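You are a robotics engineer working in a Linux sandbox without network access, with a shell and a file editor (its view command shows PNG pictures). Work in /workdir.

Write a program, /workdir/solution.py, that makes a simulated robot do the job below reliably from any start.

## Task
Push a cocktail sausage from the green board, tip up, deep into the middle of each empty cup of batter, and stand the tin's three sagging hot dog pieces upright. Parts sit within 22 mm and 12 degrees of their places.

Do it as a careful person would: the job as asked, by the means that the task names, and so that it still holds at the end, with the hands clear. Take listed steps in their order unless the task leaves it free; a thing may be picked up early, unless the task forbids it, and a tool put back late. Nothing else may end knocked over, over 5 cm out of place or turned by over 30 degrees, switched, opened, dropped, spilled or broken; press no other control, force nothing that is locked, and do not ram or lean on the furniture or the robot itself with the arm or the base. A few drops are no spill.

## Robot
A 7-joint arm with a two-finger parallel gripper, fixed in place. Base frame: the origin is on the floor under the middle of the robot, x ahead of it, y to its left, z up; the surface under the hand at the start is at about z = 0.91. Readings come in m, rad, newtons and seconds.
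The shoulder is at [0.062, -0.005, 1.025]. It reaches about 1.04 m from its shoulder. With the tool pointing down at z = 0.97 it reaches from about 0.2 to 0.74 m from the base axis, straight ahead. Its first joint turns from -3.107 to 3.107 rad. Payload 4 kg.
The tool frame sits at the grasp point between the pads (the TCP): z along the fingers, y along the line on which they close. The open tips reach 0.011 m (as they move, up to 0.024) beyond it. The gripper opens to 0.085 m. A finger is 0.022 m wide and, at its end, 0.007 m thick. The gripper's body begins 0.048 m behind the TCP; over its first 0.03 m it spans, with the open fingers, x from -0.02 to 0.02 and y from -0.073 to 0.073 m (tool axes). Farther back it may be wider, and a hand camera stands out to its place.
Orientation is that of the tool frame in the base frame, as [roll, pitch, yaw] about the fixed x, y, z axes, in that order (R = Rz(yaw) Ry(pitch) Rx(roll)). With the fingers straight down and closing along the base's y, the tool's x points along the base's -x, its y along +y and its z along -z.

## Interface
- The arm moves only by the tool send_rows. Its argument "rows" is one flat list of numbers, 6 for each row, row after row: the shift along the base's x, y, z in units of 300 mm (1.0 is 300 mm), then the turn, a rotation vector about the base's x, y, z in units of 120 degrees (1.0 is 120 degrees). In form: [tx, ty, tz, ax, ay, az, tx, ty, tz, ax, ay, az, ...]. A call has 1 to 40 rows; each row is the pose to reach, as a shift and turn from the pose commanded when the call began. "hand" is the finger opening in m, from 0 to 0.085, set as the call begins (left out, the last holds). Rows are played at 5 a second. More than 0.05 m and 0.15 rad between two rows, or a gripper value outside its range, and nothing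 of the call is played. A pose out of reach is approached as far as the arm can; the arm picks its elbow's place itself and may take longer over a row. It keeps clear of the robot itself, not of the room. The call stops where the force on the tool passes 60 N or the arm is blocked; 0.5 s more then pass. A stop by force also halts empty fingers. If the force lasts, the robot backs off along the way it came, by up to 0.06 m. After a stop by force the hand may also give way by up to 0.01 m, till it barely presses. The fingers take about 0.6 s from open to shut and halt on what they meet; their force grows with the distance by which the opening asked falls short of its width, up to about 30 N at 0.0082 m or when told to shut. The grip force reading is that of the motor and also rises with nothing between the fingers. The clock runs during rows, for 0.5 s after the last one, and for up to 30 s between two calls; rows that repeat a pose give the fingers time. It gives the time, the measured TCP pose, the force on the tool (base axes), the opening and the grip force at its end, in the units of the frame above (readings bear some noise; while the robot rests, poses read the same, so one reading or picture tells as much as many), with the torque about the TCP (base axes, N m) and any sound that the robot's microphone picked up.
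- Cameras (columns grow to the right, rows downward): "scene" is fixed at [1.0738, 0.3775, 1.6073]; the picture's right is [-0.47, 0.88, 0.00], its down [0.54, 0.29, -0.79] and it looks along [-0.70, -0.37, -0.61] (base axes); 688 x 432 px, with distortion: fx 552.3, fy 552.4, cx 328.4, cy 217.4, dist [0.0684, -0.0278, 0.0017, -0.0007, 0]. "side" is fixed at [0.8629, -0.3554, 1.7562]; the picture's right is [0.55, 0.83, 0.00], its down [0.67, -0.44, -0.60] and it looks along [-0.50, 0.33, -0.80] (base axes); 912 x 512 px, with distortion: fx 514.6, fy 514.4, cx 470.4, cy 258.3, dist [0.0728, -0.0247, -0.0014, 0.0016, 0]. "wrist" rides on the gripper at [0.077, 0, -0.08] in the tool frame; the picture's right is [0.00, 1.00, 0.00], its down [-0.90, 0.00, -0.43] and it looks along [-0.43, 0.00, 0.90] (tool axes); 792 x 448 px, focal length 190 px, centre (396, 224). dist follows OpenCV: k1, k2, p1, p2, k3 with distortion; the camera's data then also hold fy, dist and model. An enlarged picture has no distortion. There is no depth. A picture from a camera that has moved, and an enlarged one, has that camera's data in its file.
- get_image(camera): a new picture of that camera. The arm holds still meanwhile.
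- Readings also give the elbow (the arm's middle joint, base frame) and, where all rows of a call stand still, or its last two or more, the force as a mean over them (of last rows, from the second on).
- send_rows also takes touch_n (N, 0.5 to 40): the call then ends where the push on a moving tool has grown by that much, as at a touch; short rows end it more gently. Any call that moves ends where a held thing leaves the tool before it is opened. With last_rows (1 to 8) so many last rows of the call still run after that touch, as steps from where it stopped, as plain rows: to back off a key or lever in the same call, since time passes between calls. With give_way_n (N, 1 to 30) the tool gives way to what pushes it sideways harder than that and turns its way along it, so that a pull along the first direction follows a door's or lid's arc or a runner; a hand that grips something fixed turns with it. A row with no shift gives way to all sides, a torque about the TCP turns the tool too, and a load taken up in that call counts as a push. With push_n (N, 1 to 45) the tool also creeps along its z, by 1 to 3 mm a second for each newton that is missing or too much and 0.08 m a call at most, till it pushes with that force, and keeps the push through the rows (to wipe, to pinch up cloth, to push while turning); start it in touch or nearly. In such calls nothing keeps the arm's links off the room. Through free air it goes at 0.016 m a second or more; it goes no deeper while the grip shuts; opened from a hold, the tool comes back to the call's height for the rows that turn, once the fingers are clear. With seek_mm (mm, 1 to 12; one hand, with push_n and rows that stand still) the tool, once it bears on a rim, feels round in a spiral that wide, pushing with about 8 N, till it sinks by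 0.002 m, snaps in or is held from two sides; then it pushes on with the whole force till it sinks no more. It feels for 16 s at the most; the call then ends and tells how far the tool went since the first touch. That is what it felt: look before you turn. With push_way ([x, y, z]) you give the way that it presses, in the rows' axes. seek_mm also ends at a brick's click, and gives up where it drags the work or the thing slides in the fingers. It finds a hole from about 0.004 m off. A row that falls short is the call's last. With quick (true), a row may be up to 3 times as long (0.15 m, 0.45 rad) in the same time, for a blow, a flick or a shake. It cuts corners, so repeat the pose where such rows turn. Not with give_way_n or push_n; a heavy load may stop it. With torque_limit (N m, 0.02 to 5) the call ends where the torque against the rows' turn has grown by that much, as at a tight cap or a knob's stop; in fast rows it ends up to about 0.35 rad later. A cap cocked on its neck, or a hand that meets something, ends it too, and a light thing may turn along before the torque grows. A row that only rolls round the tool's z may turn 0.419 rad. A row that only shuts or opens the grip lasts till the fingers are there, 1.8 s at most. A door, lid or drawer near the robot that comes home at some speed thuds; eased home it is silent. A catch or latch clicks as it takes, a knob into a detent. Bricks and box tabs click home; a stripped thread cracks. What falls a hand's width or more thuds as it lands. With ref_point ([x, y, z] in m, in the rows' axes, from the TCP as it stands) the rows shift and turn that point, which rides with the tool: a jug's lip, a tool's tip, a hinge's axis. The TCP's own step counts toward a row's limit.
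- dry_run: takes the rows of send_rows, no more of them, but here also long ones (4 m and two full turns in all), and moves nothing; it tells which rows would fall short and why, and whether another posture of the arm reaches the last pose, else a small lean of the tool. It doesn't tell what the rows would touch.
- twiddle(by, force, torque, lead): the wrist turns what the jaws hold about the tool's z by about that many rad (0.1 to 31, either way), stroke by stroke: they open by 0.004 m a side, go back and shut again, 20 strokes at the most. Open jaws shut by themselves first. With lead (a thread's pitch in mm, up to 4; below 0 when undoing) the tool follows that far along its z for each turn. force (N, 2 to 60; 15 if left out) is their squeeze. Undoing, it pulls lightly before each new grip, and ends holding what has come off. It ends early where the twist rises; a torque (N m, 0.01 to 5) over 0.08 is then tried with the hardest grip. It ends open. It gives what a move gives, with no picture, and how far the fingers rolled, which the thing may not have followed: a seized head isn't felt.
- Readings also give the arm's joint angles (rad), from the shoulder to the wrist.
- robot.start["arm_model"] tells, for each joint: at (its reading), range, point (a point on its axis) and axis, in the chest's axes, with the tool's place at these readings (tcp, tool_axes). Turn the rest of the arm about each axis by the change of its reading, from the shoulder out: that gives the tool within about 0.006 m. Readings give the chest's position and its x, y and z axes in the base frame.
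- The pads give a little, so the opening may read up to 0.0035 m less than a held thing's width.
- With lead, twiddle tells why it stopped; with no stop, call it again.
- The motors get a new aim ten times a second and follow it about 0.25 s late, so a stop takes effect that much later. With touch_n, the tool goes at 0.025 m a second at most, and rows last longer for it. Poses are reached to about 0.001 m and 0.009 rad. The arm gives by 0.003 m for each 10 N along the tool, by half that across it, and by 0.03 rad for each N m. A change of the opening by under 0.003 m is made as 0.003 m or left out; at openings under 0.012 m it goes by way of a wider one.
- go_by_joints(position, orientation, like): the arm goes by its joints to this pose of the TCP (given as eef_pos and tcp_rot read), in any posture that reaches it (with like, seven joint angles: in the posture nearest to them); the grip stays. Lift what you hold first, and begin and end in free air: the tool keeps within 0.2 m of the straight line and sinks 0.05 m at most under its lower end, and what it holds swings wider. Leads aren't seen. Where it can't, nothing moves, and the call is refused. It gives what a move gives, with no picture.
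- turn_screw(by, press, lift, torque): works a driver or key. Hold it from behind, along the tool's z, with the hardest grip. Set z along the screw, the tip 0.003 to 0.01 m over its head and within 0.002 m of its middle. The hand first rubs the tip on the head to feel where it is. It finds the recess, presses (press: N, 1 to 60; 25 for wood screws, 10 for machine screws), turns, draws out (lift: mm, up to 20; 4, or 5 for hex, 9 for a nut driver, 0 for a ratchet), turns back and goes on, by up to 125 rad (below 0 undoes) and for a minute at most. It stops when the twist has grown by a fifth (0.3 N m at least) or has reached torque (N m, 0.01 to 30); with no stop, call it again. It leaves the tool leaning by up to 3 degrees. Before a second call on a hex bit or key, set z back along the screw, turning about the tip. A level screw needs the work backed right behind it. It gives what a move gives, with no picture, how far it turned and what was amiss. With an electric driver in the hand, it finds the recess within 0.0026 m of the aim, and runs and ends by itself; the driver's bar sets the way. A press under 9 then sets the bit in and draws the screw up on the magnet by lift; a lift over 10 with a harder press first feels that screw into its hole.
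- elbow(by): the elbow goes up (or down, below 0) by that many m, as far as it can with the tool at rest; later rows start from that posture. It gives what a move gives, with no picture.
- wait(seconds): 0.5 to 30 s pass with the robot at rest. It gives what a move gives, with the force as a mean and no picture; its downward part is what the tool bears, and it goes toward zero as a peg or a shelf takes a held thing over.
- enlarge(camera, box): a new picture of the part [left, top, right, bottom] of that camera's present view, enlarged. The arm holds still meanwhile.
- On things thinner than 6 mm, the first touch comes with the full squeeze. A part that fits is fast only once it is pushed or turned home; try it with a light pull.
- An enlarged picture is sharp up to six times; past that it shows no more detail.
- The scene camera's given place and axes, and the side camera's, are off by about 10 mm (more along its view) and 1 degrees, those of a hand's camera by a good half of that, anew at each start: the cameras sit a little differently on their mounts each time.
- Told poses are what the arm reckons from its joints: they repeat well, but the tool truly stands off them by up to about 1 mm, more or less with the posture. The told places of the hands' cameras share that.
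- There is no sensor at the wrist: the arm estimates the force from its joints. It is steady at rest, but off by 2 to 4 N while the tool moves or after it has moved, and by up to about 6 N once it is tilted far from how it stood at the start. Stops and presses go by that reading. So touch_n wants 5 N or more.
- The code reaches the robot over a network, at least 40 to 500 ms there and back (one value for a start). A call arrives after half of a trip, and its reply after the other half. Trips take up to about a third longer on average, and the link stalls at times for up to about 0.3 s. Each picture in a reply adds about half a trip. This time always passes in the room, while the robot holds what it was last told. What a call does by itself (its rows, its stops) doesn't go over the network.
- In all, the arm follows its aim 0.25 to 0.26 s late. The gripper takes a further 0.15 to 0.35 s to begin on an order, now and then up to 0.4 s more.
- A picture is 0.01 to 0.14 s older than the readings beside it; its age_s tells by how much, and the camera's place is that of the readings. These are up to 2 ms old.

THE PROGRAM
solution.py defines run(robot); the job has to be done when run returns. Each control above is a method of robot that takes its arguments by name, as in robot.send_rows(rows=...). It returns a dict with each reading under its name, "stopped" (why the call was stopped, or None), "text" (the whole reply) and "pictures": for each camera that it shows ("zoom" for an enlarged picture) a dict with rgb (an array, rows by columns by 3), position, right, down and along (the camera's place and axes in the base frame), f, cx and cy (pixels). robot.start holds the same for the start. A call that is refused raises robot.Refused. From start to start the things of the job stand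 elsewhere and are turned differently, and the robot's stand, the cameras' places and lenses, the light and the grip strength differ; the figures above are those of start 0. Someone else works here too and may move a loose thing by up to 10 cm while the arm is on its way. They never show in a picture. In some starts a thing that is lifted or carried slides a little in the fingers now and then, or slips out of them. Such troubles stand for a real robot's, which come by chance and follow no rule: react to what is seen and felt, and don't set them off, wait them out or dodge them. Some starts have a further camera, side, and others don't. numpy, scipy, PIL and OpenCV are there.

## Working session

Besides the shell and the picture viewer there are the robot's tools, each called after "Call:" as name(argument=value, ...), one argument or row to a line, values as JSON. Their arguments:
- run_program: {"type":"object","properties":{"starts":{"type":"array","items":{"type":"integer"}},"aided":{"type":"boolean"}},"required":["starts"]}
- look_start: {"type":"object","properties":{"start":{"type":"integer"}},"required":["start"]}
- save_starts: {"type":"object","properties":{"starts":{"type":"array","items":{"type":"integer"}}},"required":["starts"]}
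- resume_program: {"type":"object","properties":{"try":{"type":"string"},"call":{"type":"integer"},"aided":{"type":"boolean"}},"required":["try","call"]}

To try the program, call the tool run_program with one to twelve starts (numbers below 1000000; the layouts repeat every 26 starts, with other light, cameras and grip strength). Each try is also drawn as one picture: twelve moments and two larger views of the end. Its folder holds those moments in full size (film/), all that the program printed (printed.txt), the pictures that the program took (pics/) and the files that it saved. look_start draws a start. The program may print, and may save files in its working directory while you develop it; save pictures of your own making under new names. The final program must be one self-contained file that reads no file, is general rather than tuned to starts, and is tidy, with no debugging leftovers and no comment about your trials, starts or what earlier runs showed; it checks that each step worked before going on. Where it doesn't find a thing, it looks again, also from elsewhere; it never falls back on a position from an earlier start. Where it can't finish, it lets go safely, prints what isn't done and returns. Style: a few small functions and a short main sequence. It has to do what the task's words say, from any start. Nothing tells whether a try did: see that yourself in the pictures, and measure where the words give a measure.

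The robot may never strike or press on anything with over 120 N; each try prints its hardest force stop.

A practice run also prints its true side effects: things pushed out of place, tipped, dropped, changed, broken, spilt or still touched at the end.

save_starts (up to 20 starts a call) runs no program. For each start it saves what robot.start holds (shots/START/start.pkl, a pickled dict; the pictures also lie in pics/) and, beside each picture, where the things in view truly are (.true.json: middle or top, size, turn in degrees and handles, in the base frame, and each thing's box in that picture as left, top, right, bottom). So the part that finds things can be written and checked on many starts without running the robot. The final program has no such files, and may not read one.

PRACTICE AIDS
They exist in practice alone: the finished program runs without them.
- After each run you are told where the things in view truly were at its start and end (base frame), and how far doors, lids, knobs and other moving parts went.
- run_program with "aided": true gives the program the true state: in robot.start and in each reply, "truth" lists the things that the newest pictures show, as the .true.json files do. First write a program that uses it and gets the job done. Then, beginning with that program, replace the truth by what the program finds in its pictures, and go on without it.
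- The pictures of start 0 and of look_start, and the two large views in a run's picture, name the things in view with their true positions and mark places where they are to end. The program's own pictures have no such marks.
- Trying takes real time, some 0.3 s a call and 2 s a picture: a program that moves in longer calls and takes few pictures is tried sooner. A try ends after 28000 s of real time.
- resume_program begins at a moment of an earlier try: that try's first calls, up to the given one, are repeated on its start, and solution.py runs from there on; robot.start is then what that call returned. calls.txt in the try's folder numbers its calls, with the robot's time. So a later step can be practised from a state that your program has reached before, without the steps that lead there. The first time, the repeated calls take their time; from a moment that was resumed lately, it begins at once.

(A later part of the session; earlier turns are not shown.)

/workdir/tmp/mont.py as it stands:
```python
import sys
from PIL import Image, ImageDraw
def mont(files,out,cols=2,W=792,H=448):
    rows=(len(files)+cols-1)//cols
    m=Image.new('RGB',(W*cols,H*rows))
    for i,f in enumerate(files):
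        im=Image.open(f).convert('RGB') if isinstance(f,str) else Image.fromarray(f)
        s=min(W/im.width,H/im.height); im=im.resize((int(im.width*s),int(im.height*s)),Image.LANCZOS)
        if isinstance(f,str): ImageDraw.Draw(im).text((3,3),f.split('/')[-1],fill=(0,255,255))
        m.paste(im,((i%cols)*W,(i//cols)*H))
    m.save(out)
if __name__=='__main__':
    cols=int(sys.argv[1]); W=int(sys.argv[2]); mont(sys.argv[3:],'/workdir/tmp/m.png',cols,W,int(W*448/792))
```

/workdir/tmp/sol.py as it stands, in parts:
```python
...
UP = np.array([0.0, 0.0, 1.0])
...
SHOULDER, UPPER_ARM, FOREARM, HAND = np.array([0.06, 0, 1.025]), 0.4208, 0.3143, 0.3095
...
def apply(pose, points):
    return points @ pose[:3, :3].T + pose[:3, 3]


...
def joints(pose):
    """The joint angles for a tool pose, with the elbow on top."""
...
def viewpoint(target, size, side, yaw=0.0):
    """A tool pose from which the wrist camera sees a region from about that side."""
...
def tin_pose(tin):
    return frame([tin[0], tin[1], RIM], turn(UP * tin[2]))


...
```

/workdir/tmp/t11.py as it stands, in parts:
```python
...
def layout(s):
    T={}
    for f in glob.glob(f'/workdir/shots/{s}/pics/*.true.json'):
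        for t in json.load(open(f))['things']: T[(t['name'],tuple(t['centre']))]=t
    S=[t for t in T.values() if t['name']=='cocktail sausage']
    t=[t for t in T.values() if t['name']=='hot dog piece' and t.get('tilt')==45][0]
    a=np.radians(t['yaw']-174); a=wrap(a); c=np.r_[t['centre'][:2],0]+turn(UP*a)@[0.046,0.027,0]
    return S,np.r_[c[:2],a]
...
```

Call:
run_program(
  starts=[5,10,12,14,16,17,19,21,7,3,11,24],
  aided=true,
)

```text
start 5: the program ran to its end; ended at 132 s after 97 calls; force stops 0; side effects: none; picture: runs/011_start5/film.png
truly, at the start (base frame, m): cocktail sausage middle [0.492, 0.041, 0.92], turned -139.0 degrees; cocktail sausage middle [0.539, 0.291, 0.942], turned 2.0 degrees; cocktail sausage middle [0.489, 0.17, 0.942], turned 135.0 degrees; cocktail sausage middle [0.438, 0.497, 0.933], turned 132.0 degrees; cocktail sausage middle [0.557, 0.204, 0.942], turned -63.0 degrees; cocktail sausage middle [0.465, 0.012, 0.933], turned 139.0 degrees; cocktail sausage middle [0.202, 0.269, 0.933], turned -85.0 degrees; cocktail sausage middle [0.605, 0.394, 0.933], turned -163.0 degrees; cocktail sausage middle [0.653, 0.287, 0.933], turned 17.0 degrees; hot dog piece middle [0.028, 0.489, 0.94], turned -107.0 degrees; hot dog piece middle [0.08, 0.543, 0.944], turned -173.0 degrees; hot dog piece middle [0.164, 0.479, 0.942], turned -141.0 degrees; hot dog piece middle [0.289, 0.308, 0.92], turned -119.0 degrees; hot dog piece middle [0.311, 0.318, 0.921], turned 61.0 degrees; hot dog piece middle [0.322, 0.326, 0.921], turned 62.0 degrees; hot dog piece middle [0.342, 0.279, 0.919], turned 61.0 degrees
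truly, at the end (base frame, m): cocktail sausage middle [0.492, 0.041, 0.92], turned -139.0 degrees; cocktail sausage middle [0.539, 0.291, 0.942], turned 2.0 degrees; cocktail sausage middle [0.489, 0.17, 0.942], turned 135.0 degrees; cocktail sausage middle [0.438, 0.497, 0.933], turned 132.0 degrees; cocktail sausage middle [0.557, 0.204, 0.942], turned -63.0 degrees; cocktail sausage middle [0.465, 0.012, 0.933], turned 139.0 degrees; cocktail sausage middle [0.202, 0.269, 0.933], turned -85.0 degrees; cocktail sausage middle [0.605, 0.394, 0.933], turned -163.0 degrees; cocktail sausage middle [0.653, 0.287, 0.933], turned 17.0 degrees; hot dog piece middle [0.028, 0.489, 0.94], turned -107.0 degrees; hot dog piece middle [0.08, 0.543, 0.944], turned -173.0 degrees; hot dog piece middle [0.164, 0.479, 0.942], turned -141.0 degrees; hot dog piece middle [0.024, 0.518, 0.941], turned 45.0 degrees; hot dog piece middle [0.145, 0.511, 0.943], turned 53.0 degrees; hot dog piece middle [0.289, 0.308, 0.92], turned -119.0 degrees; muffin tin middle [0.177, 0.531, 0.925], turned 45.0 degrees
truly, parts that move: dial turns from 0 (shut) to 355 (open) degrees: 0 at the start, 0 to 0 on the way, 0 at the end
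   REFUSED go_by_joints it found no way there; nothing moved
Looking again: the arm fell short
   REFUSED go_by_joints it found no way there; nothing moved
Looking again: the arm fell short
   REFUSED go_by_joints it found no way there; nothing moved
Looking again: the arm fell short
   REFUSED go_by_joints it found no way there; nothing moved
Looking again: the arm fell short
Not done.

start 10: the program ran to its end; ended at 738 s after 429 calls; force stops 0; side effects: none; picture: runs/011_start10/film.png
truly, at the start (base frame, m): cocktail sausage middle [0.599, 0.008, 0.933], turned -105.0 degrees; cocktail sausage middle [0.236, -0.024, 0.933], turned 105.0 degrees; cocktail sausage middle [0.278, 0.041, 0.942], turned -42.0 degrees; cocktail sausage middle [0.533, 0.196, 0.933], turned 44.0 degrees; cocktail sausage middle [0.379, 0.026, 0.942], turned 156.0 degrees; cocktail sausage middle [0.603, 0.179, 0.933], turned -130.0 degrees; cocktail sausage middle [0.366, 0.123, 0.942], turned -167.0 degrees; cocktail sausage middle [0.509, 0.098, 0.92], turned -83.0 degrees; cocktail sausage middle [0.554, 0.271, 0.933], turned 56.0 degrees; hot dog piece middle [0.215, 0.626, 0.94], turned -152.0 degrees; hot dog piece middle [0.291, 0.627, 0.944], turned 142.0 degrees; hot dog piece middle [0.304, 0.523, 0.942], turned 174.0 degrees; prep board middle [0.346, 0.076, 0.914], turned 0.0 degrees; fork middle [0.38, -0.025, 0.921], turned 8.0 degrees; hot dog piece middle [0.326, 0.245, 0.921], turned -164.0 degrees; hot dog piece middle [0.337, 0.251, 0.921], turned -163.0 degrees
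truly, at the end (base frame, m): cocktail sausage middle [0.393, 0.637, 0.936], turned -29.0 degrees; cocktail sausage middle [0.236, -0.024, 0.933], turned 105.0 degrees; cocktail sausage middle [0.278, 0.041, 0.942], turned -42.0 degrees; cocktail sausage middle [0.475, 0.634, 0.936], turned -75.0 degrees; cocktail sausage middle [0.477, 0.55, 0.936], turned -129.0 degrees; cocktail sausage middle [0.392, 0.55, 0.936], turned -71.0 degrees; cocktail sausage middle [0.476, 0.463, 0.936], turned -93.0 degrees; cocktail sausage middle [0.302, 0.087, 0.929], turned 44.0 degrees; cocktail sausage middle [0.392, 0.463, 0.936], turned 26.0 degrees; hot dog piece middle [0.215, 0.626, 0.94], turned -152.0 degrees; hot dog piece middle [0.291, 0.627, 0.944], turned 142.0 degrees; hot dog piece middle [0.304, 0.523, 0.942], turned 174.0 degrees; cooling rack middle [0.345, -0.28, 0.919], turned 90.0 degrees; fork middle [0.38, -0.025, 0.921], turned 8.0 degrees; prep board middle [0.346, 0.076, 0.914], turned 0.0 degrees
truly, parts that move: dial turns from 0 (shut) to 355 (open) degrees: 0 at the start, 0 to 0 on the way, 0 at the end
   REFUSED go_by_joints it found no way there; nothing moved
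   REFUSED go_by_joints it found no way there; nothing moved
   REFUSED go_by_joints it found no way there; nothing moved
   REFUSED go_by_joints it found no way there; nothing moved
Looking again: no grip fits a sausage
   REFUSED go_by_joints it found no way there; nothing moved
Looking again: no grip fits a sausage
Looking again: the arm fell short
   REFUSED go_by_joints it found no way there; nothing moved
Looking again: no grip fits a sausage
Not done.

start 12: the program ran to its end; ended at 127 s after 97 calls; force stops 0; side effects: none; picture: runs/011_start12/film.png
truly, at the start (base frame, m): cocktail sausage middle [0.511, 0.504, 0.933], turned -173.0 degrees; cocktail sausage middle [0.675, 0.318, 0.92], turned 146.0 degrees; cocktail sausage middle [0.6, 0.193, 0.942], turned -164.0 degrees; cocktail sausage middle [0.558, 0.012, 0.933], turned 75.0 degrees; cocktail sausage middle [0.505, 0.137, 0.942], turned 33.0 degrees; cocktail sausage middle [0.541, 0.425, 0.933], turned -171.0 degrees; cocktail sausage middle [0.565, 0.125, 0.942], turned -154.0 degrees; cocktail sausage middle [0.649, 0.24, 0.942], turned -137.0 degrees; cocktail sausage middle [0.591, 0.041, 0.933], turned -76.0 degrees; hot dog piece middle [0.098, 0.489, 0.94], turned -107.0 degrees; hot dog piece middle [0.151, 0.543, 0.944], turned -173.0 degrees; hot dog piece middle [0.234, 0.479, 0.942], turned -141.0 degrees; hot dog piece middle [0.359, 0.308, 0.92], turned -119.0 degrees; hot dog piece middle [0.382, 0.318, 0.921], turned 61.0 degrees; hot dog piece middle [0.393, 0.326, 0.921], turned 62.0 degrees; hot dog piece middle [0.413, 0.279, 0.919], turned 61.0 degrees
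truly, at the end (base frame, m): cocktail sausage middle [0.511, 0.504, 0.933], turned -173.0 degrees; cocktail sausage middle [0.675, 0.318, 0.92], turned 146.0 degrees; cocktail sausage middle [0.6, 0.193, 0.942], turned -164.0 degrees; cocktail sausage middle [0.558, 0.012, 0.933], turned 75.0 degrees; cocktail sausage middle [0.505, 0.137, 0.942], turned 33.0 degrees; cocktail sausage middle [0.541, 0.425, 0.933], turned -171.0 degrees; cocktail sausage middle [0.565, 0.125, 0.942], turned -154.0 degrees; cocktail sausage middle [0.649, 0.24, 0.942], turned -137.0 degrees; cocktail sausage middle [0.591, 0.041, 0.933], turned -76.0 degrees; hot dog piece middle [0.098, 0.489, 0.94], turned -107.0 degrees; hot dog piece middle [0.151, 0.543, 0.944], turned -173.0 degrees; hot dog piece middle [0.234, 0.479, 0.942], turned -141.0 degrees; hot dog piece middle [0.095, 0.518, 0.941], turned 45.0 degrees; hot dog piece middle [0.216, 0.511, 0.943], turned 53.0 degrees; hot dog piece middle [0.153, 0.578, 0.945], turned 31.0 degrees; muffin tin middle [0.247, 0.531, 0.925], turned 45.0 degrees
   REFUSED go_by_joints it found no way there; nothing moved
Looking again: the arm fell short
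   REFUSED go_by_joints it found no way there; nothing moved
Looking again: the arm fell short
   REFUSED go_by_joints it found no way there; nothing moved
Looking again: the arm fell short
   REFUSED go_by_joints it found no way there; nothing moved
Looking again: the arm fell short
Not done.

start 14: the program ran to its end; ended at 129 s after 97 calls; force stops 0; side effects: none; picture: runs/011_start14/film.png
truly, at the start (base frame, m): cocktail sausage middle [0.438, 0.043, 0.92], turned -43.0 degrees; cocktail sausage middle [0.595, 0.225, 0.942], turned -129.0 degrees; cocktail sausage middle [0.605, 0.466, 0.933], turned 9.0 degrees; cocktail sausage middle [0.554, 0.265, 0.942], turned -22.0 degrees; cocktail sausage middle [0.407, 0.114, 0.942], turned -85.0 degrees; cocktail sausage middle [0.563, 0.199, 0.942], turned 87.0 degrees; cocktail sausage middle [0.524, 0.172, 0.942], turned 83.0 degrees; cocktail sausage middle [0.535, 0.366, 0.933], turned -29.0 degrees; cocktail sausage middle [0.508, 0.223, 0.942], turned 160.0 degrees; hot dog piece middle [0.028, 0.489, 0.94], turned -107.0 degrees; hot dog piece middle [0.08, 0.543, 0.944], turned -173.0 degrees; hot dog piece middle [0.164, 0.479, 0.942], turned -141.0 degrees; hot dog piece middle [0.145, 0.511, 0.943], turned 53.0 degrees; hot dog piece middle [0.024, 0.518, 0.941], turned 45.0 degrees; muffin tin middle [0.177, 0.531, 0.925], turned 45.0 degrees; hot dog piece middle [0.082, 0.579, 0.945], turned 31.0 degrees
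truly, at the end (base frame, m): cocktail sausage middle [0.438, 0.043, 0.92], turned -43.0 degrees; cocktail sausage middle [0.595, 0.225, 0.942], turned -129.0 degrees; cocktail sausage middle [0.605, 0.466, 0.933], turned 9.0 degrees; cocktail sausage middle [0.554, 0.265, 0.942], turned -22.0 degrees; cocktail sausage middle [0.407, 0.114, 0.942], turned -85.0 degrees; cocktail sausage middle [0.563, 0.199, 0.942], turned 87.0 degrees; cocktail sausage middle [0.524, 0.172, 0.942], turned 83.0 degrees; cocktail sausage middle [0.535, 0.366, 0.933], turned -29.0 degrees; cocktail sausage middle [0.508, 0.223, 0.942], turned 160.0 degrees; hot dog piece middle [0.028, 0.489, 0.94], turned -107.0 degrees; hot dog piece middle [0.08, 0.543, 0.944], turned -173.0 degrees; hot dog piece middle [0.164, 0.479, 0.942], turned -141.0 degrees; hot dog piece middle [0.024, 0.518, 0.941], turned 45.0 degrees; hot dog piece middle [0.145, 0.511, 0.943], turned 53.0 degrees; hot dog piece middle [0.289, 0.308, 0.92], turned -119.0 degrees; muffin tin middle [0.177, 0.531, 0.925], turned 45.0 degrees
truly, parts that move: dial turns from 0 (shut) to 355 (open) degrees: 0 at the start, 0 to 0 on the way, 0 at the end
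   REFUSED go_by_joints it found no way there; nothing moved
Looking again: the arm fell short
   REFUSED go_by_joints it found no way there; nothing moved
Looking again: the arm fell short
   REFUSED go_by_joints it found no way there; nothing moved
Looking again: the arm fell short
   REFUSED go_by_joints it found no way there; nothing moved
Looking again: the arm fell short
Not done.

start 16: the program ran to its end; ended at 161 s after 97 calls; force stops 0; side effects: none; picture: runs/011_start16/film.png
truly, at the start (base frame, m): cocktail sausage middle [0.467, 0.013, 0.942], turned 22.0 degrees; cocktail sausage middle [0.486, -0.069, 0.933], turned -155.0 degrees; cocktail sausage middle [0.616, 0.238, 0.92], turned -47.0 degrees; cocktail sausage middle [0.502, 0.113, 0.942], turned -50.0 degrees; cocktail sausage middle [0.592, 0.149, 0.942], turned -62.0 degrees; cocktail sausage middle [0.546, 0.434, 0.933], turned -127.0 degrees; cocktail sausage middle [0.443, -0.041, 0.933], turned -57.0 degrees; cocktail sausage middle [0.741, 0.319, 0.933], turned 108.0 degrees; cocktail sausage middle [0.554, 0.128, 0.942], turned 156.0 degrees; hot dog piece middle [0.063, 0.383, 0.94], turned -107.0 degrees; hot dog piece middle [0.116, 0.437, 0.944], turned -173.0 degrees; hot dog piece middle [0.199, 0.373, 0.942], turned -141.0 degrees; hot dog piece middle [0.378, 0.173, 0.919], turned 61.0 degrees; hot dog piece middle [0.4, 0.183, 0.921], turned -119.0 degrees; hot dog piece middle [0.411, 0.191, 0.921], turned -119.0 degrees; hot dog piece middle [0.414, 0.204, 0.921], turned -118.0 degrees
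truly, at the end (base frame, m): cocktail sausage middle [0.467, 0.013, 0.942], turned 22.0 degrees; cocktail sausage middle [0.486, -0.069, 0.933], turned -155.0 degrees; cocktail sausage middle [0.616, 0.238, 0.92], turned -47.0 degrees; cocktail sausage middle [0.502, 0.113, 0.942], turned -50.0 degrees; cocktail sausage middle [0.592, 0.149, 0.942], turned -62.0 degrees; cocktail sausage middle [0.546, 0.434, 0.933], turned -127.0 degrees; cocktail sausage middle [0.443, -0.041, 0.933], turned -57.0 degrees; cocktail sausage middle [0.741, 0.319, 0.933], turned 108.0 degrees; cocktail sausage middle [0.554, 0.128, 0.942], turned 156.0 degrees; hot dog piece middle [0.063, 0.383, 0.94], turned -107.0 degrees; hot dog piece middle [0.116, 0.437, 0.944], turned -173.0 degrees; hot dog piece middle [0.199, 0.373, 0.942], turned -141.0 degrees; hot dog piece middle [0.06, 0.412, 0.941], turned 45.0 degrees; hot dog piece middle [0.18, 0.405, 0.943], turned 53.0 degrees; hot dog piece middle [0.118, 0.472, 0.945], turned 31.0 degrees; muffin tin middle [0.212, 0.425, 0.925], turned 45.0 degrees
   REFUSED go_by_joints it found no way there; nothing moved
Looking again: the arm fell short
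   REFUSED go_by_joints it found no way there; nothing moved
Looking again: the arm fell short
   REFUSED go_by_joints it found no way there; nothing moved
Looking again: the arm fell short
   REFUSED go_by_joints it found no way there; nothing moved
   REFUSED go_by_joints it found no way there; nothing moved
Looking again: the arm fell short
Not done.

start 17: the program ran to its end; ended at 145 s after 97 calls; force stops 0; side effects: none; picture: runs/011_start17/film.png
truly, at the start (base frame, m): cocktail sausage middle [0.507, 0.069, 0.933], turned 32.0 degrees; cocktail sausage middle [0.404, 0.151, 0.92], turned 130.0 degrees; cocktail sausage middle [0.531, 0.588, 0.933], turned 145.0 degrees; cocktail sausage middle [0.499, 0.54, 0.933], turned -78.0 degrees; cocktail sausage middle [0.542, 0.1, 0.933], turned -130.0 degrees; cocktail sausage middle [0.639, 0.434, 0.933], turned -129.0 degrees; cocktail sausage middle [0.465, 0.2, 0.942], turned -31.0 degrees; cocktail sausage middle [0.586, 0.351, 0.942], turned -85.0 degrees; cocktail sausage middle [0.613, 0.24, 0.942], turned 89.0 degrees; hot dog piece middle [0.063, 0.524, 0.94], turned -107.0 degrees; hot dog piece middle [0.116, 0.578, 0.944], turned -173.0 degrees; hot dog piece middle [0.199, 0.514, 0.942], turned -141.0 degrees; hot dog piece middle [0.378, 0.315, 0.919], turned 61.0 degrees; hot dog piece middle [0.4, 0.324, 0.921], turned -119.0 degrees; hot dog piece middle [0.411, 0.333, 0.921], turned -119.0 degrees; hot dog piece middle [0.324, 0.344, 0.92], turned -119.0 degrees
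truly, at the end (base frame, m): cocktail sausage middle [0.507, 0.069, 0.933], turned 32.0 degrees; cocktail sausage middle [0.404, 0.151, 0.92], turned 130.0 degrees; cocktail sausage middle [0.531, 0.588, 0.933], turned 145.0 degrees; cocktail sausage middle [0.499, 0.54, 0.933], turned -78.0 degrees; cocktail sausage middle [0.542, 0.1, 0.933], turned -130.0 degrees; cocktail sausage middle [0.639, 0.434, 0.933], turned -129.0 degrees; cocktail sausage middle [0.465, 0.2, 0.942], turned -31.0 degrees; cocktail sausage middle [0.586, 0.351, 0.942], turned -85.0 degrees; cocktail sausage middle [0.613, 0.24, 0.942], turned 89.0 degrees; hot dog piece middle [0.063, 0.524, 0.94], turned -107.0 degrees; hot dog piece middle [0.116, 0.578, 0.944], turned -173.0 degrees; hot dog piece middle [0.199, 0.514, 0.942], turned -141.0 degrees; hot dog piece middle [0.06, 0.553, 0.941], turned 45.0 degrees; hot dog piece middle [0.18, 0.546, 0.943], turned 53.0 degrees; hot dog piece middle [0.324, 0.344, 0.92], turned -119.0 degrees; hot dog piece middle [0.118, 0.614, 0.945], turned 31.0 degrees
   REFUSED go_by_joints it found no way there; nothing moved
Looking again: the arm fell short
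   REFUSED go_by_joints it found no way there; nothing moved
Looking again: the arm fell short
   REFUSED go_by_joints it found no way there; nothing moved
Looking again: the arm fell short
   REFUSED go_by_joints it found no way there; nothing moved
Looking again: the arm fell short
Not done.

start 19: the program ran to its end; ended at 134 s after 97 calls; force stops 0; side effects: none; picture: runs/011_start19/film.png
truly, at the start (base frame, m): cocktail sausage middle [0.514, 0.155, 0.942], turned 80.0 degrees; cocktail sausage middle [0.54, 0.103, 0.942], turned 112.0 degrees; cocktail sausage middle [0.487, 0.112, 0.942], turned 174.0 degrees; cocktail sausage middle [0.541, 0.027, 0.92], turned -133.0 degrees; cocktail sausage middle [0.574, 0.544, 0.933], turned 55.0 degrees; cocktail sausage middle [0.647, 0.377, 0.933], turned 7.0 degrees; cocktail sausage middle [0.608, 0.242, 0.942], turned -14.0 degrees; cocktail sausage middle [0.432, 0.102, 0.942], turned -107.0 degrees; cocktail sausage middle [0.486, 0.0, 0.933], turned 97.0 degrees; hot dog piece middle [0.063, 0.453, 0.94], turned -107.0 degrees; hot dog piece middle [0.116, 0.507, 0.944], turned -173.0 degrees; hot dog piece middle [0.199, 0.443, 0.942], turned -141.0 degrees; hot dog piece middle [0.378, 0.244, 0.919], turned 61.0 degrees; hot dog piece middle [0.4, 0.253, 0.921], turned -119.0 degrees; hot dog piece middle [0.411, 0.262, 0.921], turned -119.0 degrees; hot dog piece middle [0.324, 0.273, 0.92], turned -119.0 degrees
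truly, at the end (base frame, m): cocktail sausage middle [0.514, 0.155, 0.942], turned 80.0 degrees; cocktail sausage middle [0.54, 0.103, 0.942], turned 112.0 degrees; cocktail sausage middle [0.487, 0.112, 0.942], turned 174.0 degrees; cocktail sausage middle [0.541, 0.027, 0.92], turned -133.0 degrees; cocktail sausage middle [0.574, 0.544, 0.933], turned 55.0 degrees; cocktail sausage middle [0.647, 0.377, 0.933], turned 7.0 degrees; cocktail sausage middle [0.608, 0.242, 0.942], turned -14.0 degrees; cocktail sausage middle [0.432, 0.102, 0.942], turned -107.0 degrees; cocktail sausage middle [0.486, 0.0, 0.933], turned 97.0 degrees; hot dog piece middle [0.063, 0.453, 0.94], turned -107.0 degrees; hot dog piece middle [0.116, 0.507, 0.944], turned -173.0 degrees; hot dog piece middle [0.199, 0.443, 0.942], turned -141.0 degrees; hot dog piece middle [0.06, 0.483, 0.941], turned 45.0 degrees; hot dog piece middle [0.18, 0.476, 0.943], turned 53.0 degrees; hot dog piece middle [0.118, 0.543, 0.945], turned 31.0 degrees; muffin tin middle [0.212, 0.495, 0.925], turned 45.0 degrees
   REFUSED go_by_joints it found no way there; nothing moved
Looking again: the arm fell short
   REFUSED go_by_joints it found no way there; nothing moved
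Looking again: the arm fell short
   REFUSED go_by_joints it found no way there; nothing moved
Looking again: the arm fell short
   REFUSED go_by_joints it found no way there; nothing moved
Looking again: the arm fell short
Not done.

start 21: the program ran to its end; ended at 147 s after 93 calls; force stops 0; side effects: none; picture: runs/011_start21/film.png
truly, at the start (base frame, m): cocktail sausage middle [0.551, -0.067, 0.933], turned 177.0 degrees; cocktail sausage middle [0.583, 0.153, 0.942], turned 120.0 degrees; cocktail sausage middle [0.539, 0.144, 0.942], turned 99.0 degrees; cocktail sausage middle [0.582, -0.032, 0.933], turned -4.0 degrees; cocktail sausage middle [0.836, 0.239, 0.933], turned 88.0 degrees; cocktail sausage middle [0.685, 0.444, 0.933], turned 157.0 degrees; cocktail sausage middle [0.643, 0.207, 0.942], turned 106.0 degrees; cocktail sausage middle [0.665, 0.404, 0.933], turned -91.0 degrees; cocktail sausage middle [0.488, 0.062, 0.942], turned -79.0 degrees; hot dog piece middle [0.098, 0.418, 0.94], turned -107.0 degrees; hot dog piece middle [0.151, 0.472, 0.944], turned -173.0 degrees; hot dog piece middle [0.234, 0.408, 0.942], turned -141.0 degrees; hot dog piece middle [0.095, 0.447, 0.941], turned 45.0 degrees; hot dog piece middle [0.216, 0.44, 0.943], turned 53.0 degrees; hot dog piece middle [0.153, 0.508, 0.945], turned 31.0 degrees; muffin tin middle [0.247, 0.46, 0.925], turned 45.0 degrees
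truly, at the end (base frame, m): cocktail sausage middle [0.551, -0.067, 0.933], turned 177.0 degrees; cocktail sausage middle [0.583, 0.153, 0.942], turned 120.0 degrees; cocktail sausage middle [0.539, 0.144, 0.942], turned 99.0 degrees; cocktail sausage middle [0.582, -0.032, 0.933], turned -4.0 degrees; cocktail sausage middle [0.836, 0.239, 0.933], turned 88.0 degrees; cocktail sausage middle [0.685, 0.444, 0.933], turned 157.0 degrees; cocktail sausage middle [0.643, 0.207, 0.942], turned 106.0 degrees; cocktail sausage middle [0.665, 0.404, 0.933], turned -91.0 degrees; cocktail sausage middle [0.488, 0.062, 0.942], turned -79.0 degrees; hot dog piece middle [0.098, 0.418, 0.94], turned -107.0 degrees; hot dog piece middle [0.151, 0.472, 0.944], turned -173.0 degrees; hot dog piece middle [0.234, 0.408, 0.942], turned -141.0 degrees; hot dog piece middle [0.095, 0.447, 0.941], turned 45.0 degrees; hot dog piece middle [0.216, 0.44, 0.943], turned 53.0 degrees; hot dog piece middle [0.153, 0.508, 0.945], turned 31.0 degrees; muffin tin middle [0.247, 0.46, 0.925], turned 45.0 degrees
   REFUSED go_by_joints it found no way there; nothing moved
Looking again: the arm fell short
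   REFUSED go_by_joints it found no way there; nothing moved
Looking again: the arm fell short
   REFUSED go_by_joints it found no way there; nothing moved
Looking again: the arm fell short
   REFUSED go_by_joints it found no way there; nothing moved
Looking again: the arm fell short
Not done.

start 7: the program ran to its end; ended at 137 s after 97 calls; force stops 0; side effects: none; picture: runs/011_start7/film.png
truly, at the start (base frame, m): cocktail sausage middle [0.461, 0.161, 0.942], turned 145.0 degrees; cocktail sausage middle [0.644, 0.421, 0.933], turned 148.0 degrees; cocktail sausage middle [0.443, 0.196, 0.942], turned 114.0 degrees; cocktail sausage middle [0.49, 0.126, 0.942], turned -62.0 degrees; cocktail sausage middle [0.473, 0.435, 0.933], turned -176.0 degrees; cocktail sausage middle [0.589, 0.234, 0.942], turned -63.0 degrees; cocktail sausage middle [0.471, 0.019, 0.933], turned 139.0 degrees; cocktail sausage middle [0.736, 0.345, 0.933], turned -100.0 degrees; cocktail sausage middle [0.647, 0.312, 0.933], turned -166.0 degrees; hot dog piece middle [0.028, 0.489, 0.94], turned -107.0 degrees; hot dog piece middle [0.08, 0.543, 0.944], turned -173.0 degrees; hot dog piece middle [0.164, 0.479, 0.942], turned -141.0 degrees; hot dog piece middle [0.145, 0.511, 0.943], turned 53.0 degrees; hot dog piece middle [0.024, 0.518, 0.941], turned 45.0 degrees; muffin tin middle [0.177, 0.531, 0.925], turned 45.0 degrees; hot dog piece middle [0.082, 0.579, 0.945], turned 31.0 degrees
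truly, at the end (base frame, m): cocktail sausage middle [0.461, 0.161, 0.942], turned 145.0 degrees; cocktail sausage middle [0.644, 0.421, 0.933], turned 148.0 degrees; cocktail sausage middle [0.443, 0.196, 0.942], turned 114.0 degrees; cocktail sausage middle [0.49, 0.126, 0.942], turned -62.0 degrees; cocktail sausage middle [0.473, 0.435, 0.933], turned -176.0 degrees; cocktail sausage middle [0.589, 0.234, 0.942], turned -63.0 degrees; cocktail sausage middle [0.471, 0.019, 0.933], turned 139.0 degrees; cocktail sausage middle [0.736, 0.345, 0.933], turned -100.0 degrees; cocktail sausage middle [0.647, 0.312, 0.933], turned -166.0 degrees; hot dog piece middle [0.028, 0.489, 0.94], turned -107.0 degrees; hot dog piece middle [0.08, 0.543, 0.944], turned -173.0 degrees; hot dog piece middle [0.164, 0.479, 0.942], turned -141.0 degrees; hot dog piece middle [0.024, 0.518, 0.941], turned 45.0 degrees; hot dog piece middle [0.145, 0.511, 0.943], turned 53.0 degrees; hot dog piece middle [0.289, 0.308, 0.92], turned -119.0 degrees; muffin tin middle [0.177, 0.531, 0.925], turned 45.0 degrees
truly, parts that move: dial turns from 0 (shut) to 355 (open) degrees: 0 at the start, 0 to 0 on the way, 0 at the end
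   REFUSED go_by_joints it found no way there; nothing moved
Looking again: the arm fell short
   REFUSED go_by_joints it found no way there; nothing moved
Looking again: the arm fell short
   REFUSED go_by_joints it found no way there; nothing moved
   REFUSED go_by_joints it found no way there; nothing moved
Looking again: the arm fell short
   REFUSED go_by_joints it found no way there; nothing moved
Looking again: the arm fell short
Not done.

start 3: the program ran to its end; ended at 134 s after 97 calls; force stops 0; side effects: none; picture: runs/011_start3/film.png
truly, at the start (base frame, m): cocktail sausage middle [0.545, 0.14, 0.942], turned -157.0 degrees; cocktail sausage middle [0.53, -0.019, 0.933], turned -133.0 degrees; cocktail sausage middle [0.713, 0.386, 0.933], turned -91.0 degrees; cocktail sausage middle [0.554, 0.401, 0.933], turned -20.0 degrees; cocktail sausage middle [0.406, 0.093, 0.933], turned 56.0 degrees; cocktail sausage middle [0.63, 0.354, 0.933], turned 177.0 degrees; cocktail sausage middle [0.64, 0.18, 0.942], turned -43.0 degrees; cocktail sausage middle [0.641, 0.24, 0.942], turned 2.0 degrees; cocktail sausage middle [0.468, 0.537, 0.933], turned 14.0 degrees; hot dog piece middle [0.063, 0.453, 0.94], turned -107.0 degrees; hot dog piece middle [0.116, 0.507, 0.944], turned -173.0 degrees; hot dog piece middle [0.199, 0.443, 0.942], turned -141.0 degrees; prep board middle [0.545, 0.157, 0.914], turned 45.0 degrees; hot dog piece middle [0.378, 0.244, 0.919], turned 61.0 degrees; hot dog piece middle [0.4, 0.253, 0.921], turned -119.0 degrees; hot dog piece middle [0.411, 0.262, 0.921], turned -119.0 degrees
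truly, at the end (base frame, m): cocktail sausage middle [0.545, 0.14, 0.942], turned -157.0 degrees; cocktail sausage middle [0.53, -0.019, 0.933], turned -133.0 degrees; cocktail sausage middle [0.713, 0.386, 0.933], turned -91.0 degrees; cocktail sausage middle [0.554, 0.401, 0.933], turned -20.0 degrees; cocktail sausage middle [0.406, 0.093, 0.933], turned 56.0 degrees; cocktail sausage middle [0.63, 0.354, 0.933], turned 177.0 degrees; cocktail sausage middle [0.64, 0.18, 0.942], turned -43.0 degrees; cocktail sausage middle [0.641, 0.24, 0.942], turned 2.0 degrees; cocktail sausage middle [0.468, 0.537, 0.933], turned 14.0 degrees; hot dog piece middle [0.063, 0.453, 0.94], turned -107.0 degrees; hot dog piece middle [0.116, 0.507, 0.944], turned -173.0 degrees; hot dog piece middle [0.199, 0.443, 0.942], turned -141.0 degrees; hot dog piece middle [0.06, 0.483, 0.941], turned 45.0 degrees; hot dog piece middle [0.18, 0.476, 0.943], turned 53.0 degrees; hot dog piece middle [0.118, 0.543, 0.945], turned 31.0 degrees; muffin tin middle [0.212, 0.495, 0.925], turned 45.0 degrees
   REFUSED go_by_joints it found no way there; nothing moved
Looking again: the arm fell short
   REFUSED go_by_joints it found no way there; nothing moved
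Looking again: the arm fell short
   REFUSED go_by_joints it found no way there; nothing moved
Looking again: the arm fell short
   REFUSED go_by_joints it found no way there; nothing moved
Looking again: the arm fell short
Not done.

start 11: the program ran to its end; ended at 132 s after 97 calls; force stops 0; side effects: none; picture: runs/011_start11/film.png
truly, at the start (base frame, m): cocktail sausage middle [0.68, 0.284, 0.933], turned 71.0 degrees; cocktail sausage middle [0.531, 0.23, 0.942], turned 89.0 degrees; cocktail sausage middle [0.348, 0.066, 0.933], turned 169.0 degrees; cocktail sausage middle [0.473, 0.408, 0.933], turned -64.0 degrees; cocktail sausage middle [0.456, -0.013, 0.933], turned 39.0 degrees; cocktail sausage middle [0.409, 0.02, 0.933], turned 175.0 degrees; cocktail sausage middle [0.537, 0.385, 0.933], turned 127.0 degrees; cocktail sausage middle [0.534, 0.329, 0.933], turned 60.0 degrees; cocktail sausage middle [0.656, 0.367, 0.933], turned 30.0 degrees; hot dog piece middle [-0.008, 0.453, 0.94], turned -107.0 degrees; hot dog piece middle [0.045, 0.507, 0.944], turned -173.0 degrees; hot dog piece middle [0.128, 0.443, 0.942], turned -141.0 degrees; hot dog piece middle [0.11, 0.476, 0.943], turned 53.0 degrees; muffin tin middle [0.141, 0.495, 0.925], turned 45.0 degrees; hot dog piece middle [0.253, 0.273, 0.92], turned -119.0 degrees; hot dog piece middle [0.276, 0.283, 0.921], turned 61.0 degrees
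truly, at the end (base frame, m): cocktail sausage middle [0.68, 0.284, 0.933], turned 71.0 degrees; cocktail sausage middle [0.531, 0.23, 0.942], turned 89.0 degrees; cocktail sausage middle [0.348, 0.066, 0.933], turned 169.0 degrees; cocktail sausage middle [0.473, 0.408, 0.933], turned -64.0 degrees; cocktail sausage middle [0.456, -0.013, 0.933], turned 39.0 degrees; cocktail sausage middle [0.409, 0.02, 0.933], turned 175.0 degrees; cocktail sausage middle [0.537, 0.385, 0.933], turned 127.0 degrees; cocktail sausage middle [0.534, 0.329, 0.933], turned 60.0 degrees; cocktail sausage middle [0.656, 0.367, 0.933], turned 30.0 degrees; hot dog piece middle [-0.008, 0.453, 0.94], turned -107.0 degrees; hot dog piece middle [0.045, 0.507, 0.944], turned -173.0 degrees; hot dog piece middle [0.128, 0.443, 0.942], turned -141.0 degrees; hot dog piece middle [0.11, 0.476, 0.943], turned 53.0 degrees; hot dog piece middle [-0.011, 0.483, 0.941], turned 45.0 degrees; hot dog piece middle [0.253, 0.273, 0.92], turned -119.0 degrees; muffin tin middle [0.141, 0.495, 0.925], turned 45.0 degrees
truly, parts that move: dial turns from 0 (shut) to 355 (open) degrees: 0 at the start, 0 to 0 on the way, 0 at the end
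   REFUSED go_by_joints it found no way there; nothing moved
   REFUSED go_by_joints it found no way there; nothing moved
Looking again: the arm fell short
   REFUSED go_by_joints it found no way there; nothing moved
   REFUSED go_by_joints it found no way there; nothing moved
Looking again: the arm fell short
   REFUSED go_by_joints it found no way there; nothing moved
Looking again: the arm fell short
   REFUSED go_by_joints it found no way there; nothing moved
Looking again: the arm fell short
Not done.

start 24: the program ran to its end; ended at 92 s after 73 calls; force stops 0; side effects: none; picture: runs/011_start24/film.png
truly, at the start (base frame, m): cocktail sausage middle [0.424, -0.123, 0.942], turned -33.0 degrees; cocktail sausage middle [0.438, -0.171, 0.942], turned -110.0 degrees; cocktail sausage middle [0.591, -0.086, 0.942], turned -55.0 degrees; cocktail sausage middle [0.636, -0.107, 0.942], turned -96.0 degrees; cocktail sausage middle [0.393, -0.168, 0.933], turned 89.0 degrees; cocktail sausage middle [0.719, -0.06, 0.933], turned -36.0 degrees; cocktail sausage middle [0.637, -0.149, 0.942], turned -176.0 degrees; cocktail sausage middle [0.679, -0.131, 0.942], turned -70.0 degrees; cocktail sausage middle [0.791, 0.049, 0.933], turned -20.0 degrees; hot dog piece middle [0.415, 0.426, 0.94], turned -152.0 degrees; hot dog piece middle [0.491, 0.427, 0.944], turned 142.0 degrees; hot dog piece middle [0.504, 0.323, 0.942], turned 174.0 degrees; prep board middle [0.55, -0.119, 0.914], turned 1.0 degrees; fork middle [0.58, -0.225, 0.921], turned 8.0 degrees
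truly, at the end (base frame, m): cocktail sausage middle [0.424, -0.123, 0.942], turned -33.0 degrees; cocktail sausage middle [0.438, -0.171, 0.942], turned -110.0 degrees; cocktail sausage middle [0.591, -0.086, 0.942], turned -55.0 degrees; cocktail sausage middle [0.636, -0.107, 0.942], turned -96.0 degrees; cocktail sausage middle [0.393, -0.168, 0.933], turned 89.0 degrees; cocktail sausage middle [0.719, -0.06, 0.933], turned -36.0 degrees; cocktail sausage middle [0.637, -0.149, 0.942], turned -176.0 degrees; cocktail sausage middle [0.679, -0.131, 0.942], turned -70.0 degrees; cocktail sausage middle [0.791, 0.049, 0.933], turned -20.0 degrees; hot dog piece middle [0.415, 0.426, 0.94], turned -152.0 degrees; hot dog piece middle [0.491, 0.427, 0.944], turned 142.0 degrees; hot dog piece middle [0.504, 0.323, 0.942], turned 174.0 degrees; hot dog piece middle [0.433, 0.449, 0.941], turned 0.0 degrees; hot dog piece middle [0.517, 0.451, 0.945], turned -14.0 degrees; hot dog piece middle [0.514, 0.359, 0.943], turned 8.0 degrees; muffin tin middle [0.55, 0.35, 0.925], turned 0.0 degrees
Looking again: the tin is not to be seen
Looking again: the tin is not to be seen
Looking again: the tin is not to be seen
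Looking again: the tin is not to be seen
Not done.
```

```bash
cd /workdir; head -8 runs/011_start5/trace.txt | cut -c1-200; sed -n 17,27p runs/011_start5/calls.txt; head -5 runs/011_start24/trace.txt | cut -c1-200; grep -v "^   \[.*\(shows\|holds\|feel True\)" runs/011_start10/trace.txt | grep -v "truth\|tin_in\|before lower" | cut -c1-250 | head -90
cd tmp; python3 - <<'EOF'
from t11 import *
for s in (0,5,16,10):
    S,tin=layout(s)
    for side,yaw in ((0, 0), (1.5, 1.5), (np.pi, 0), (-1.5, -1.5)):
        p=viewpoint(tin_pose(tin)[:3,3],.16,side,yaw); print(s,p[:3,3],apply(p,-UP*HAND),joints(p))
EOF
```

```text
   search_tin 4.32
   REFUSED go_by_joints it found no way there; nothing moved
Looking again: the arm fell short
   [24] holds False 0.0851 0.1
   search_tin 4.35
   REFUSED go_by_joints it found no way there; nothing moved
Looking again: the arm fell short
   [48] holds False 0.0851 0.1
17 25.1 s send_rows
18 25.1 s get_image
19 27.0 s go_by_joints
20 28.2 s send_rows
21 28.4 s enlarge
22 33.5 s send_rows
23 34.5 s send_rows
24 39.0 s go_by_joints
25 40.2 s send_rows
26 40.3 s get_image
27 42.3 s go_by_joints
   search_tin 1.96
Looking again: the tin is not to be seen
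   [18] holds False 0.0852 0.1
   search_tin 1.85
Looking again: the tin is not to be seen
   search_tin 2.38
   REFUSED go_by_joints it found no way there; nothing moved
48 [31] survey tin [349.6 549.2] -0.3 mount [ 0.2 -0.4 -0. ] [-1.3 -2.1 -3.4] board [360.3  79.8 919. ] 1678 empty [0, 1, 2, 3, 4, 5, 6, 9, 10] cpu 3
    clumps [(90, 212, 625, 947), (86, 234, 648, 952), (10114, 354, 281, 936), (128, 292, 625, 950), (64, 304, 519, 947), (304, 316, 652, 953), (141, 315, 556, 954), (117, 365, 123, 945), (111, 378, 25, 946), (195, 507, 97, 921), (175, 532, 195, 934),
70 [40] examine [364.7 123.2 945.4] cpu 0.2 errs [0.36, 0.37]
      tip [365.4 122.6 966.2] mid [364.7 122.5 943.2] tilt 1.7 dir 6 xyaw -40
   plan w 20 gcost 0.00 pitch 0 tip in tool [ 0.  -0.   3.5] start 0.00 goal 0.85 q [ 2.  -0.   1.  -0.1] [ 0.9 -0.   1.4  0.7] to tip [474.9 461.9 959. ] mid [474.9 461.9 936. ] tilt 0.0 dir 0 xyaw 90 cpu 0.2
111 [62] examine [474.9 461.9 939.5] cpu 0.2 errs [0.2, 0.22, 0.22]
      tip [475.4 461.8 959.7] mid [474.7 462.3 936.7] tilt 2.1 dir -39 xyaw -136
   REFUSED go_by_joints it found no way there; nothing moved
124 [71] examine [377.8  24.5 945.9] cpu 0.2 errs [0.36, 0.39]
      tip [377.8  24.9 965. ] mid [376.9  24.6 942.1] tilt 2.4 dir 20 xyaw -19
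   plan w 20 gcost 0.06 pitch 10 tip in tool [ 3.5 -0.   3.8] start 0.02 goal 0.99 q [ 2.2  0.   0.8 -0.1] [ 0.8 -0.1  1.3  0.4] to tip [475.3 548.5 959. ] mid [475.3 548.5 936. ] tilt 0.0 dir 0 xyaw 75 cpu 0.1
165 [93] examine [475.3 548.5 939.5] cpu 0.2 errs [0.21, 0.21, 0.22]
      tip [475.9 549.  960.4] mid [476.5 548.8 937.4] tilt 1.5 dir 166 xyaw 7
180 [102] examine [531.7 195.2 934.3] cpu 0.2 errs [0.2, 0.2, 1.51, 1.52]
      tip [531.3 195.6 956.8] mid [531.5 195.5 933.8] tilt 0.5 dir 157 xyaw 131
   plan w 20 gcost 0.55 pitch 30 tip in tool [-10.   -0.    6.2] start 0.18 goal 1.90 q [ 0.9 -0.3  1.7 -0.7] [ 0.9 -0.4  1.  -2.2] to tip [475.8 635.1 959. ] mid [475.8 635.1 936. ] tilt 0.0 dir 0 xyaw -90 cpu 0.1
   REFUSED go_by_joints it found no way there; nothing moved
   search_tin 2.65
243 [142] survey tin [349.3 549.1] -0.2 mount [ 0.1 -0.4 -0. ] [-1.4 -2.4 -3.2] board [365.9  81.9 919. ] 1622 empty [2, 3, 4, 5, 6, 9, 10] cpu 2
    clumps [(86, 212, 625, 948), (82, 234, 648, 953), (10208, 354, 281, 936), (130, 292, 625, 950), (65, 304, 519, 947), (309, 316, 651, 954), (153, 314, 557, 954), (166, 475, 463, 945), (214, 477, 549, 946), (197, 507, 98, 921), (192, 553, 270, 933)
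285 [159] examine [475.3 635.2 939.5] cpu 0.2 errs [0.16, 0.17, 0.21]
      tip [473.4 633.9 959.5] mid [475.  633.8 936.5] tilt 4.1 dir 176 xyaw -150
299 [168] examine [553.4 269.9 932.8] cpu 0.2 errs [0.2, 0.2]
      tip [552.9 270.2 956.4] mid [553.  270.3 933.4] tilt 0.4 dir -135 xyaw 54
   plan w 20 gcost 0.00 pitch 0 tip in tool [ 0.  -0.   3.5] start 0.00 goal 0.76 q [ 1.2 -0.   1.3  0. ] [ 1.1 -0.   1.3 -0.9] to tip [390.8 462.4 959. ] mid [390.8 462.4 936. ] tilt 0.0 dir 0 xyaw 0 cpu 0.2
339 [190] examine [390.8 462.4 939.5] cpu 0.2 errs [0.21, 0.21, 0.23]
      tip [391.6 462.2 959.4] mid [391.1 462.7 936.4] tilt 1.7 dir -48 xyaw 5
353 [199] examine [601.2 177.6 933.6] cpu 0.2 errs [0.2, 0.21]
      tip [601.4 178.7 956.1] mid [601.6 178.8 933.1] tilt 0.7 dir -161 xyaw -4
   plan w 20 gcost 0.06 pitch 10 tip in tool [ 3.5 -0.   3.8] start 0.02 goal 1.01 q [ 1.4  0.   1.  -0.1] [ 1.1 -0.1  1.2  0.3] to tip [391.2 549.  959. ] mid [391.2 549.  936. ] tilt 0.0 dir 0 xyaw 75 cpu 0.1
392 [221] examine [391.2 549.  939.5] cpu 0.2 errs [0.18, 0.19, 0.21]
      tip [391.8 549.  960. ] mid [390.7 549.4 937.1] tilt 2.9 dir -17 xyaw -129
407 [230] examine [597.1   7.3 933.8] cpu 0.2 errs [0.22, 0.22]
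      tip [597.8   7.7 956.3] mid [598.    8.  933.3] tilt 0.9 dir -135 xyaw -3
   plan w 20 gcost 0.24 pitch 20 tip in tool [ 6.8 -0.   4.7] start 0.07 goal 1.27 q [ 1.7  0.   0.7 -0. ] [ 1.  -0.1  1.   0.3] to tip [391.5 635.6 959. ] mid [391.5 635.6 936. ] tilt 0.0 dir 0 xyaw 75 cpu 0.1
   search_tin 2.75
470 [270] survey tin [349.2 549.1] -0.3 mount [ 0.1 -0.3 -0. ] [-1.7 -2.4 -3. ] board [360.2  79.6 919. ] 1750 empty [5, 6, 9, 10] cpu 2
    clumps [(82, 212, 626, 947), (82, 233, 649, 952), (10005, 354, 281, 936), (123, 291, 625, 948), (58, 304, 518, 948), (306, 316, 652, 953), (133, 314, 557, 953), (152, 392, 461, 946), (160, 392, 550, 946), (166, 475, 463, 944), (217, 477, 550, 944
501 [286] examine [391.5 635.5 939.5] cpu 0.3 errs [0.22, 0.22, 0.23]
      tip [392.1 636.  958.9] mid [392.9 636.2 935.9] tilt 1.8 dir -168 xyaw -108
516 [295] examine [506.5  97.1 920.7] cpu 0.2 errs [0.43, 0.63, 1.08]
      tip [531.2 100.8 919.9] mid [508.4  97.9 920. ] tilt 90.4 dir 7 xyaw -119
   plan none cpu 0.1
   plan w 20 gcost 2.99 pitch 70 tip in tool [18.8 -0.  12.7] start 1.79 goal 1.90 q [ 1.2 -0.   1.6 -0.1] [2.3 0.4 0.9 1.2] to tip [284.6 103.3 929. ] mid [300.7  86.9 929. ] tilt 90.0 dir 134 xyaw 134 cpu 0.1
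   REFUSED go_by_joints it found no way there; nothing moved
562 [317] examine [300.7  86.9 929. ] cpu 0.3 errs [0.19, 0.19, 0.33, 0.62, 0.96]
      tip [284.4 102.5 926.9] mid [300.4  85.9 926.9] tilt 89.8 dir 134 xyaw -137
      tip [277.3  40.2 964.9] mid [275.8  39.5 942. ] tilt 4.2 dir 25 xyaw -18
   plan none cpu 0.1
   plan none cpu 0.1
Looking again: no grip fits a sausage
   search_tin 2.96
608 [347] survey tin [349.8 548.9] -0.3 mount [ 0.2 -0.4  0.1] [-1.2 -2.1 -3.4] board [360.6  79.6 919. ] 1745 empty [6, 9, 10] cpu 2
    clumps [(88, 213, 626, 946), (86, 234, 648, 951), (10111, 354, 281, 936), (132, 292, 626, 950), (383, 303, 88, 934), (67, 304, 520, 947), (304, 316, 652, 953), (160, 314, 558, 953), (147, 393, 461, 947), (163, 392, 551, 946), (194, 394, 636, 947)
   REFUSED go_by_joints it found no way there; nothing moved
624 [356] examine [303.   88.3 934.4] cpu 0.3 errs [0.17, 0.18, 0.35, 0.64, 0.94]
      tip [284.7 102.3 927.4] mid [300.6  85.6 927.3] tilt 89.8 dir 134 xyaw -138
      tip [277.5  40.1 965.3] mid [275.8  39.2 942.4] tilt 4.8 dir 28 xyaw -88
   plan none cpu 0.1
   plan none cpu 0.1
Looking again: no grip fits a sausage
   search_tin 3.07
670 [386] survey tin [349.5 549.2] -0.3 mount [ 0.1 -0.4  0. ] [-1.6 -2.3 -3.5] board [358.2  80.8 919. ] 1737 empty [6, 9, 10] cpu 2
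    clumps [(185, 212, 627, 947), (175, 234, 649, 951), (10179, 353, 282, 936), (111, 291, 626, 949), (186, 306, 82, 930), (72, 304, 520, 948), (147, 313, 557, 952), (265, 316, 652, 954), (130, 392, 462, 945), (148, 392, 550, 946), (192, 393, 636, 94
Looking again: the arm fell short
   search_tin 2.48
719 [418] survey tin [349.2 549.6] -0.2 mount [ 0.1 -0.3 -0.1] [-1.8 -2.8 -3.4] board [360.   79.6 919. ] 1758 empty [6, 9, 10] cpu 2
    clumps [(127, 211, 626, 947), (124, 232, 650, 949), (10507, 351, 280, 937), (67, 291, 625, 950), (370, 303, 87, 933), (60, 304, 519, 948), (186, 312, 558, 951), (173, 315, 651, 954), (13, 315, 531, 974), (155, 392, 463, 944), (175, 392, 550, 947)
   REFUSED go_by_joints it found no way there; nothing moved
736 [427] examine [303.4  86.9 933.2] cpu 0.3 errs [0.16, 0.16, 0.33, 0.64, 1.2]
      tip [284.7 103.  927.3] mid [300.7  86.4 927.3] tilt 90.0 dir 134 xyaw -136
      tip [277.8  40.8 965.4] mid [276.1  39.9 942.5] tilt 4.8 dir 28 xyaw -107
   plan none cpu 0.1
   plan none cpu 0.1
Looking again: no grip fits a sausage
Not done.
      final cocktai [0.393, 0.637, 0.936] tilt 1 -29.0 [0.913, 0.959]
      final cocktai [0.236, -0.024, 0.933] tilt 0 105.0 [0.91, 0.956]
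      final cocktai [0.278, 0.041, 0.942] tilt 0 -42.0 [0.919, 0.965]
      final cocktai [0.475, 0.634, 0.936] tilt 2 -75.0 [0.913, 0.96]
      final cocktai [0.477, 0.55, 0.936] tilt 0 -129.0 [0.913, 0.959]
      final cocktai [0.392, 0.55, 0.936] tilt 0 -71.0 [0.913, 0.959]
      final cocktai [0.476, 0.463, 0.936] tilt 0 -93.0 [0.913, 0.959]
      final cocktai [0.302, 0.087, 0.929] tilt 90 44.0 [0.916, 0.942]
      final cocktai [0.392, 0.463, 0.936] tilt 0 26.0 [0.913, 0.959]
      final hot dog [0.215, 0.626, 0.94] tilt 36 -152.0 [0.915, 0.965]
      final hot dog [0.291, 0.627, 0.944] tilt 29 142.0 [0.914, 0.973]
      final hot dog [0.304, 0.523, 0.942] tilt 44 174.0 [0.92, 0.963]
0 [0.39 0.23 1.2 ] [0.32 0.18 1.5 ] [ 0.6   0.    0.    1.41 -0.    1.43 -0.  ]
0 [0.14 0.21 1.2 ] [0.19 0.24 1.5 ] [ 1.06 -0.08  0.    1.46 -0.09  1.94  1.01]
0 [0.31 0.17 1.2 ] [0.19 0.09 1.47] [ 0.6  -0.38  0.    1.77  0.    1.25 -0.  ]
0 [0.28 0.   1.2 ] [0.33 0.04 1.5 ] [ 0.14 -0.08  0.    1.46  0.09  1.94 -1.01]
5 [0.16 0.43 1.2 ] [0.14 0.37 1.5 ] [ 1.35  0.18  0.    1.19  0.    1.58 -0.  ]
5 [-0.02  0.22  1.2 ] [-0.    0.28  1.5 ] [ 1.8  -0.06  0.    1.44 -0.09  1.94  1.03]
5 [0.13 0.31 1.2 ] [0.1  0.16 1.47] [ 1.35 -0.35  0.    1.76 -0.    1.23  0.  ]
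5 [0.22 0.17 1.2 ] [0.24 0.23 1.5 ] [ 0.91 -0.06  0.    1.44  0.09  1.94 -1.03]
16 [0.2  0.39 1.2 ] [0.2  0.39 1.51] [ 1.23  0.26  0.    1.06 -0.    1.82  0.  ]
16 [-0.02  0.14  1.2 ] [0.  0.2 1.5] [ 1.86 -0.24  0.    1.59 -0.13  1.95  0.82]
16 [0.15 0.26 1.2 ] [0.11 0.14 1.49] [ 1.23 -0.38  0.    1.73 -0.    1.39  0.  ]
16 [0.21 0.06 1.2 ] [0.23 0.11 1.5 ] [ 0.59 -0.24  0.    1.59  0.13  1.95 -0.82]
10 [0.3  0.46 1.2 ] [0.27 0.41 1.5 ] [ 1.09  0.39  0.    0.9  -0.    1.66 -0.  ]
10 [0.08 0.3  1.2 ] [0.11 0.35 1.5 ] [ 1.44  0.12  0.    1.26 -0.07  1.95  1.13]
10 [0.24 0.35 1.2 ] [0.17 0.22 1.47] [ 1.09 -0.16  0.    1.63 -0.    1.17  0.  ]
10 [0.3  0.19 1.2 ] [0.33 0.24 1.5 ] [ 0.74  0.12  0.    1.26  0.07  1.95 -1.13]
```

```bash
cd /workdir && python3 tmp/mont.py 3 620 $(ls runs/011_start24/pics/*wrist.png | sed -n 2,7p)
```

```text
(no output)
```

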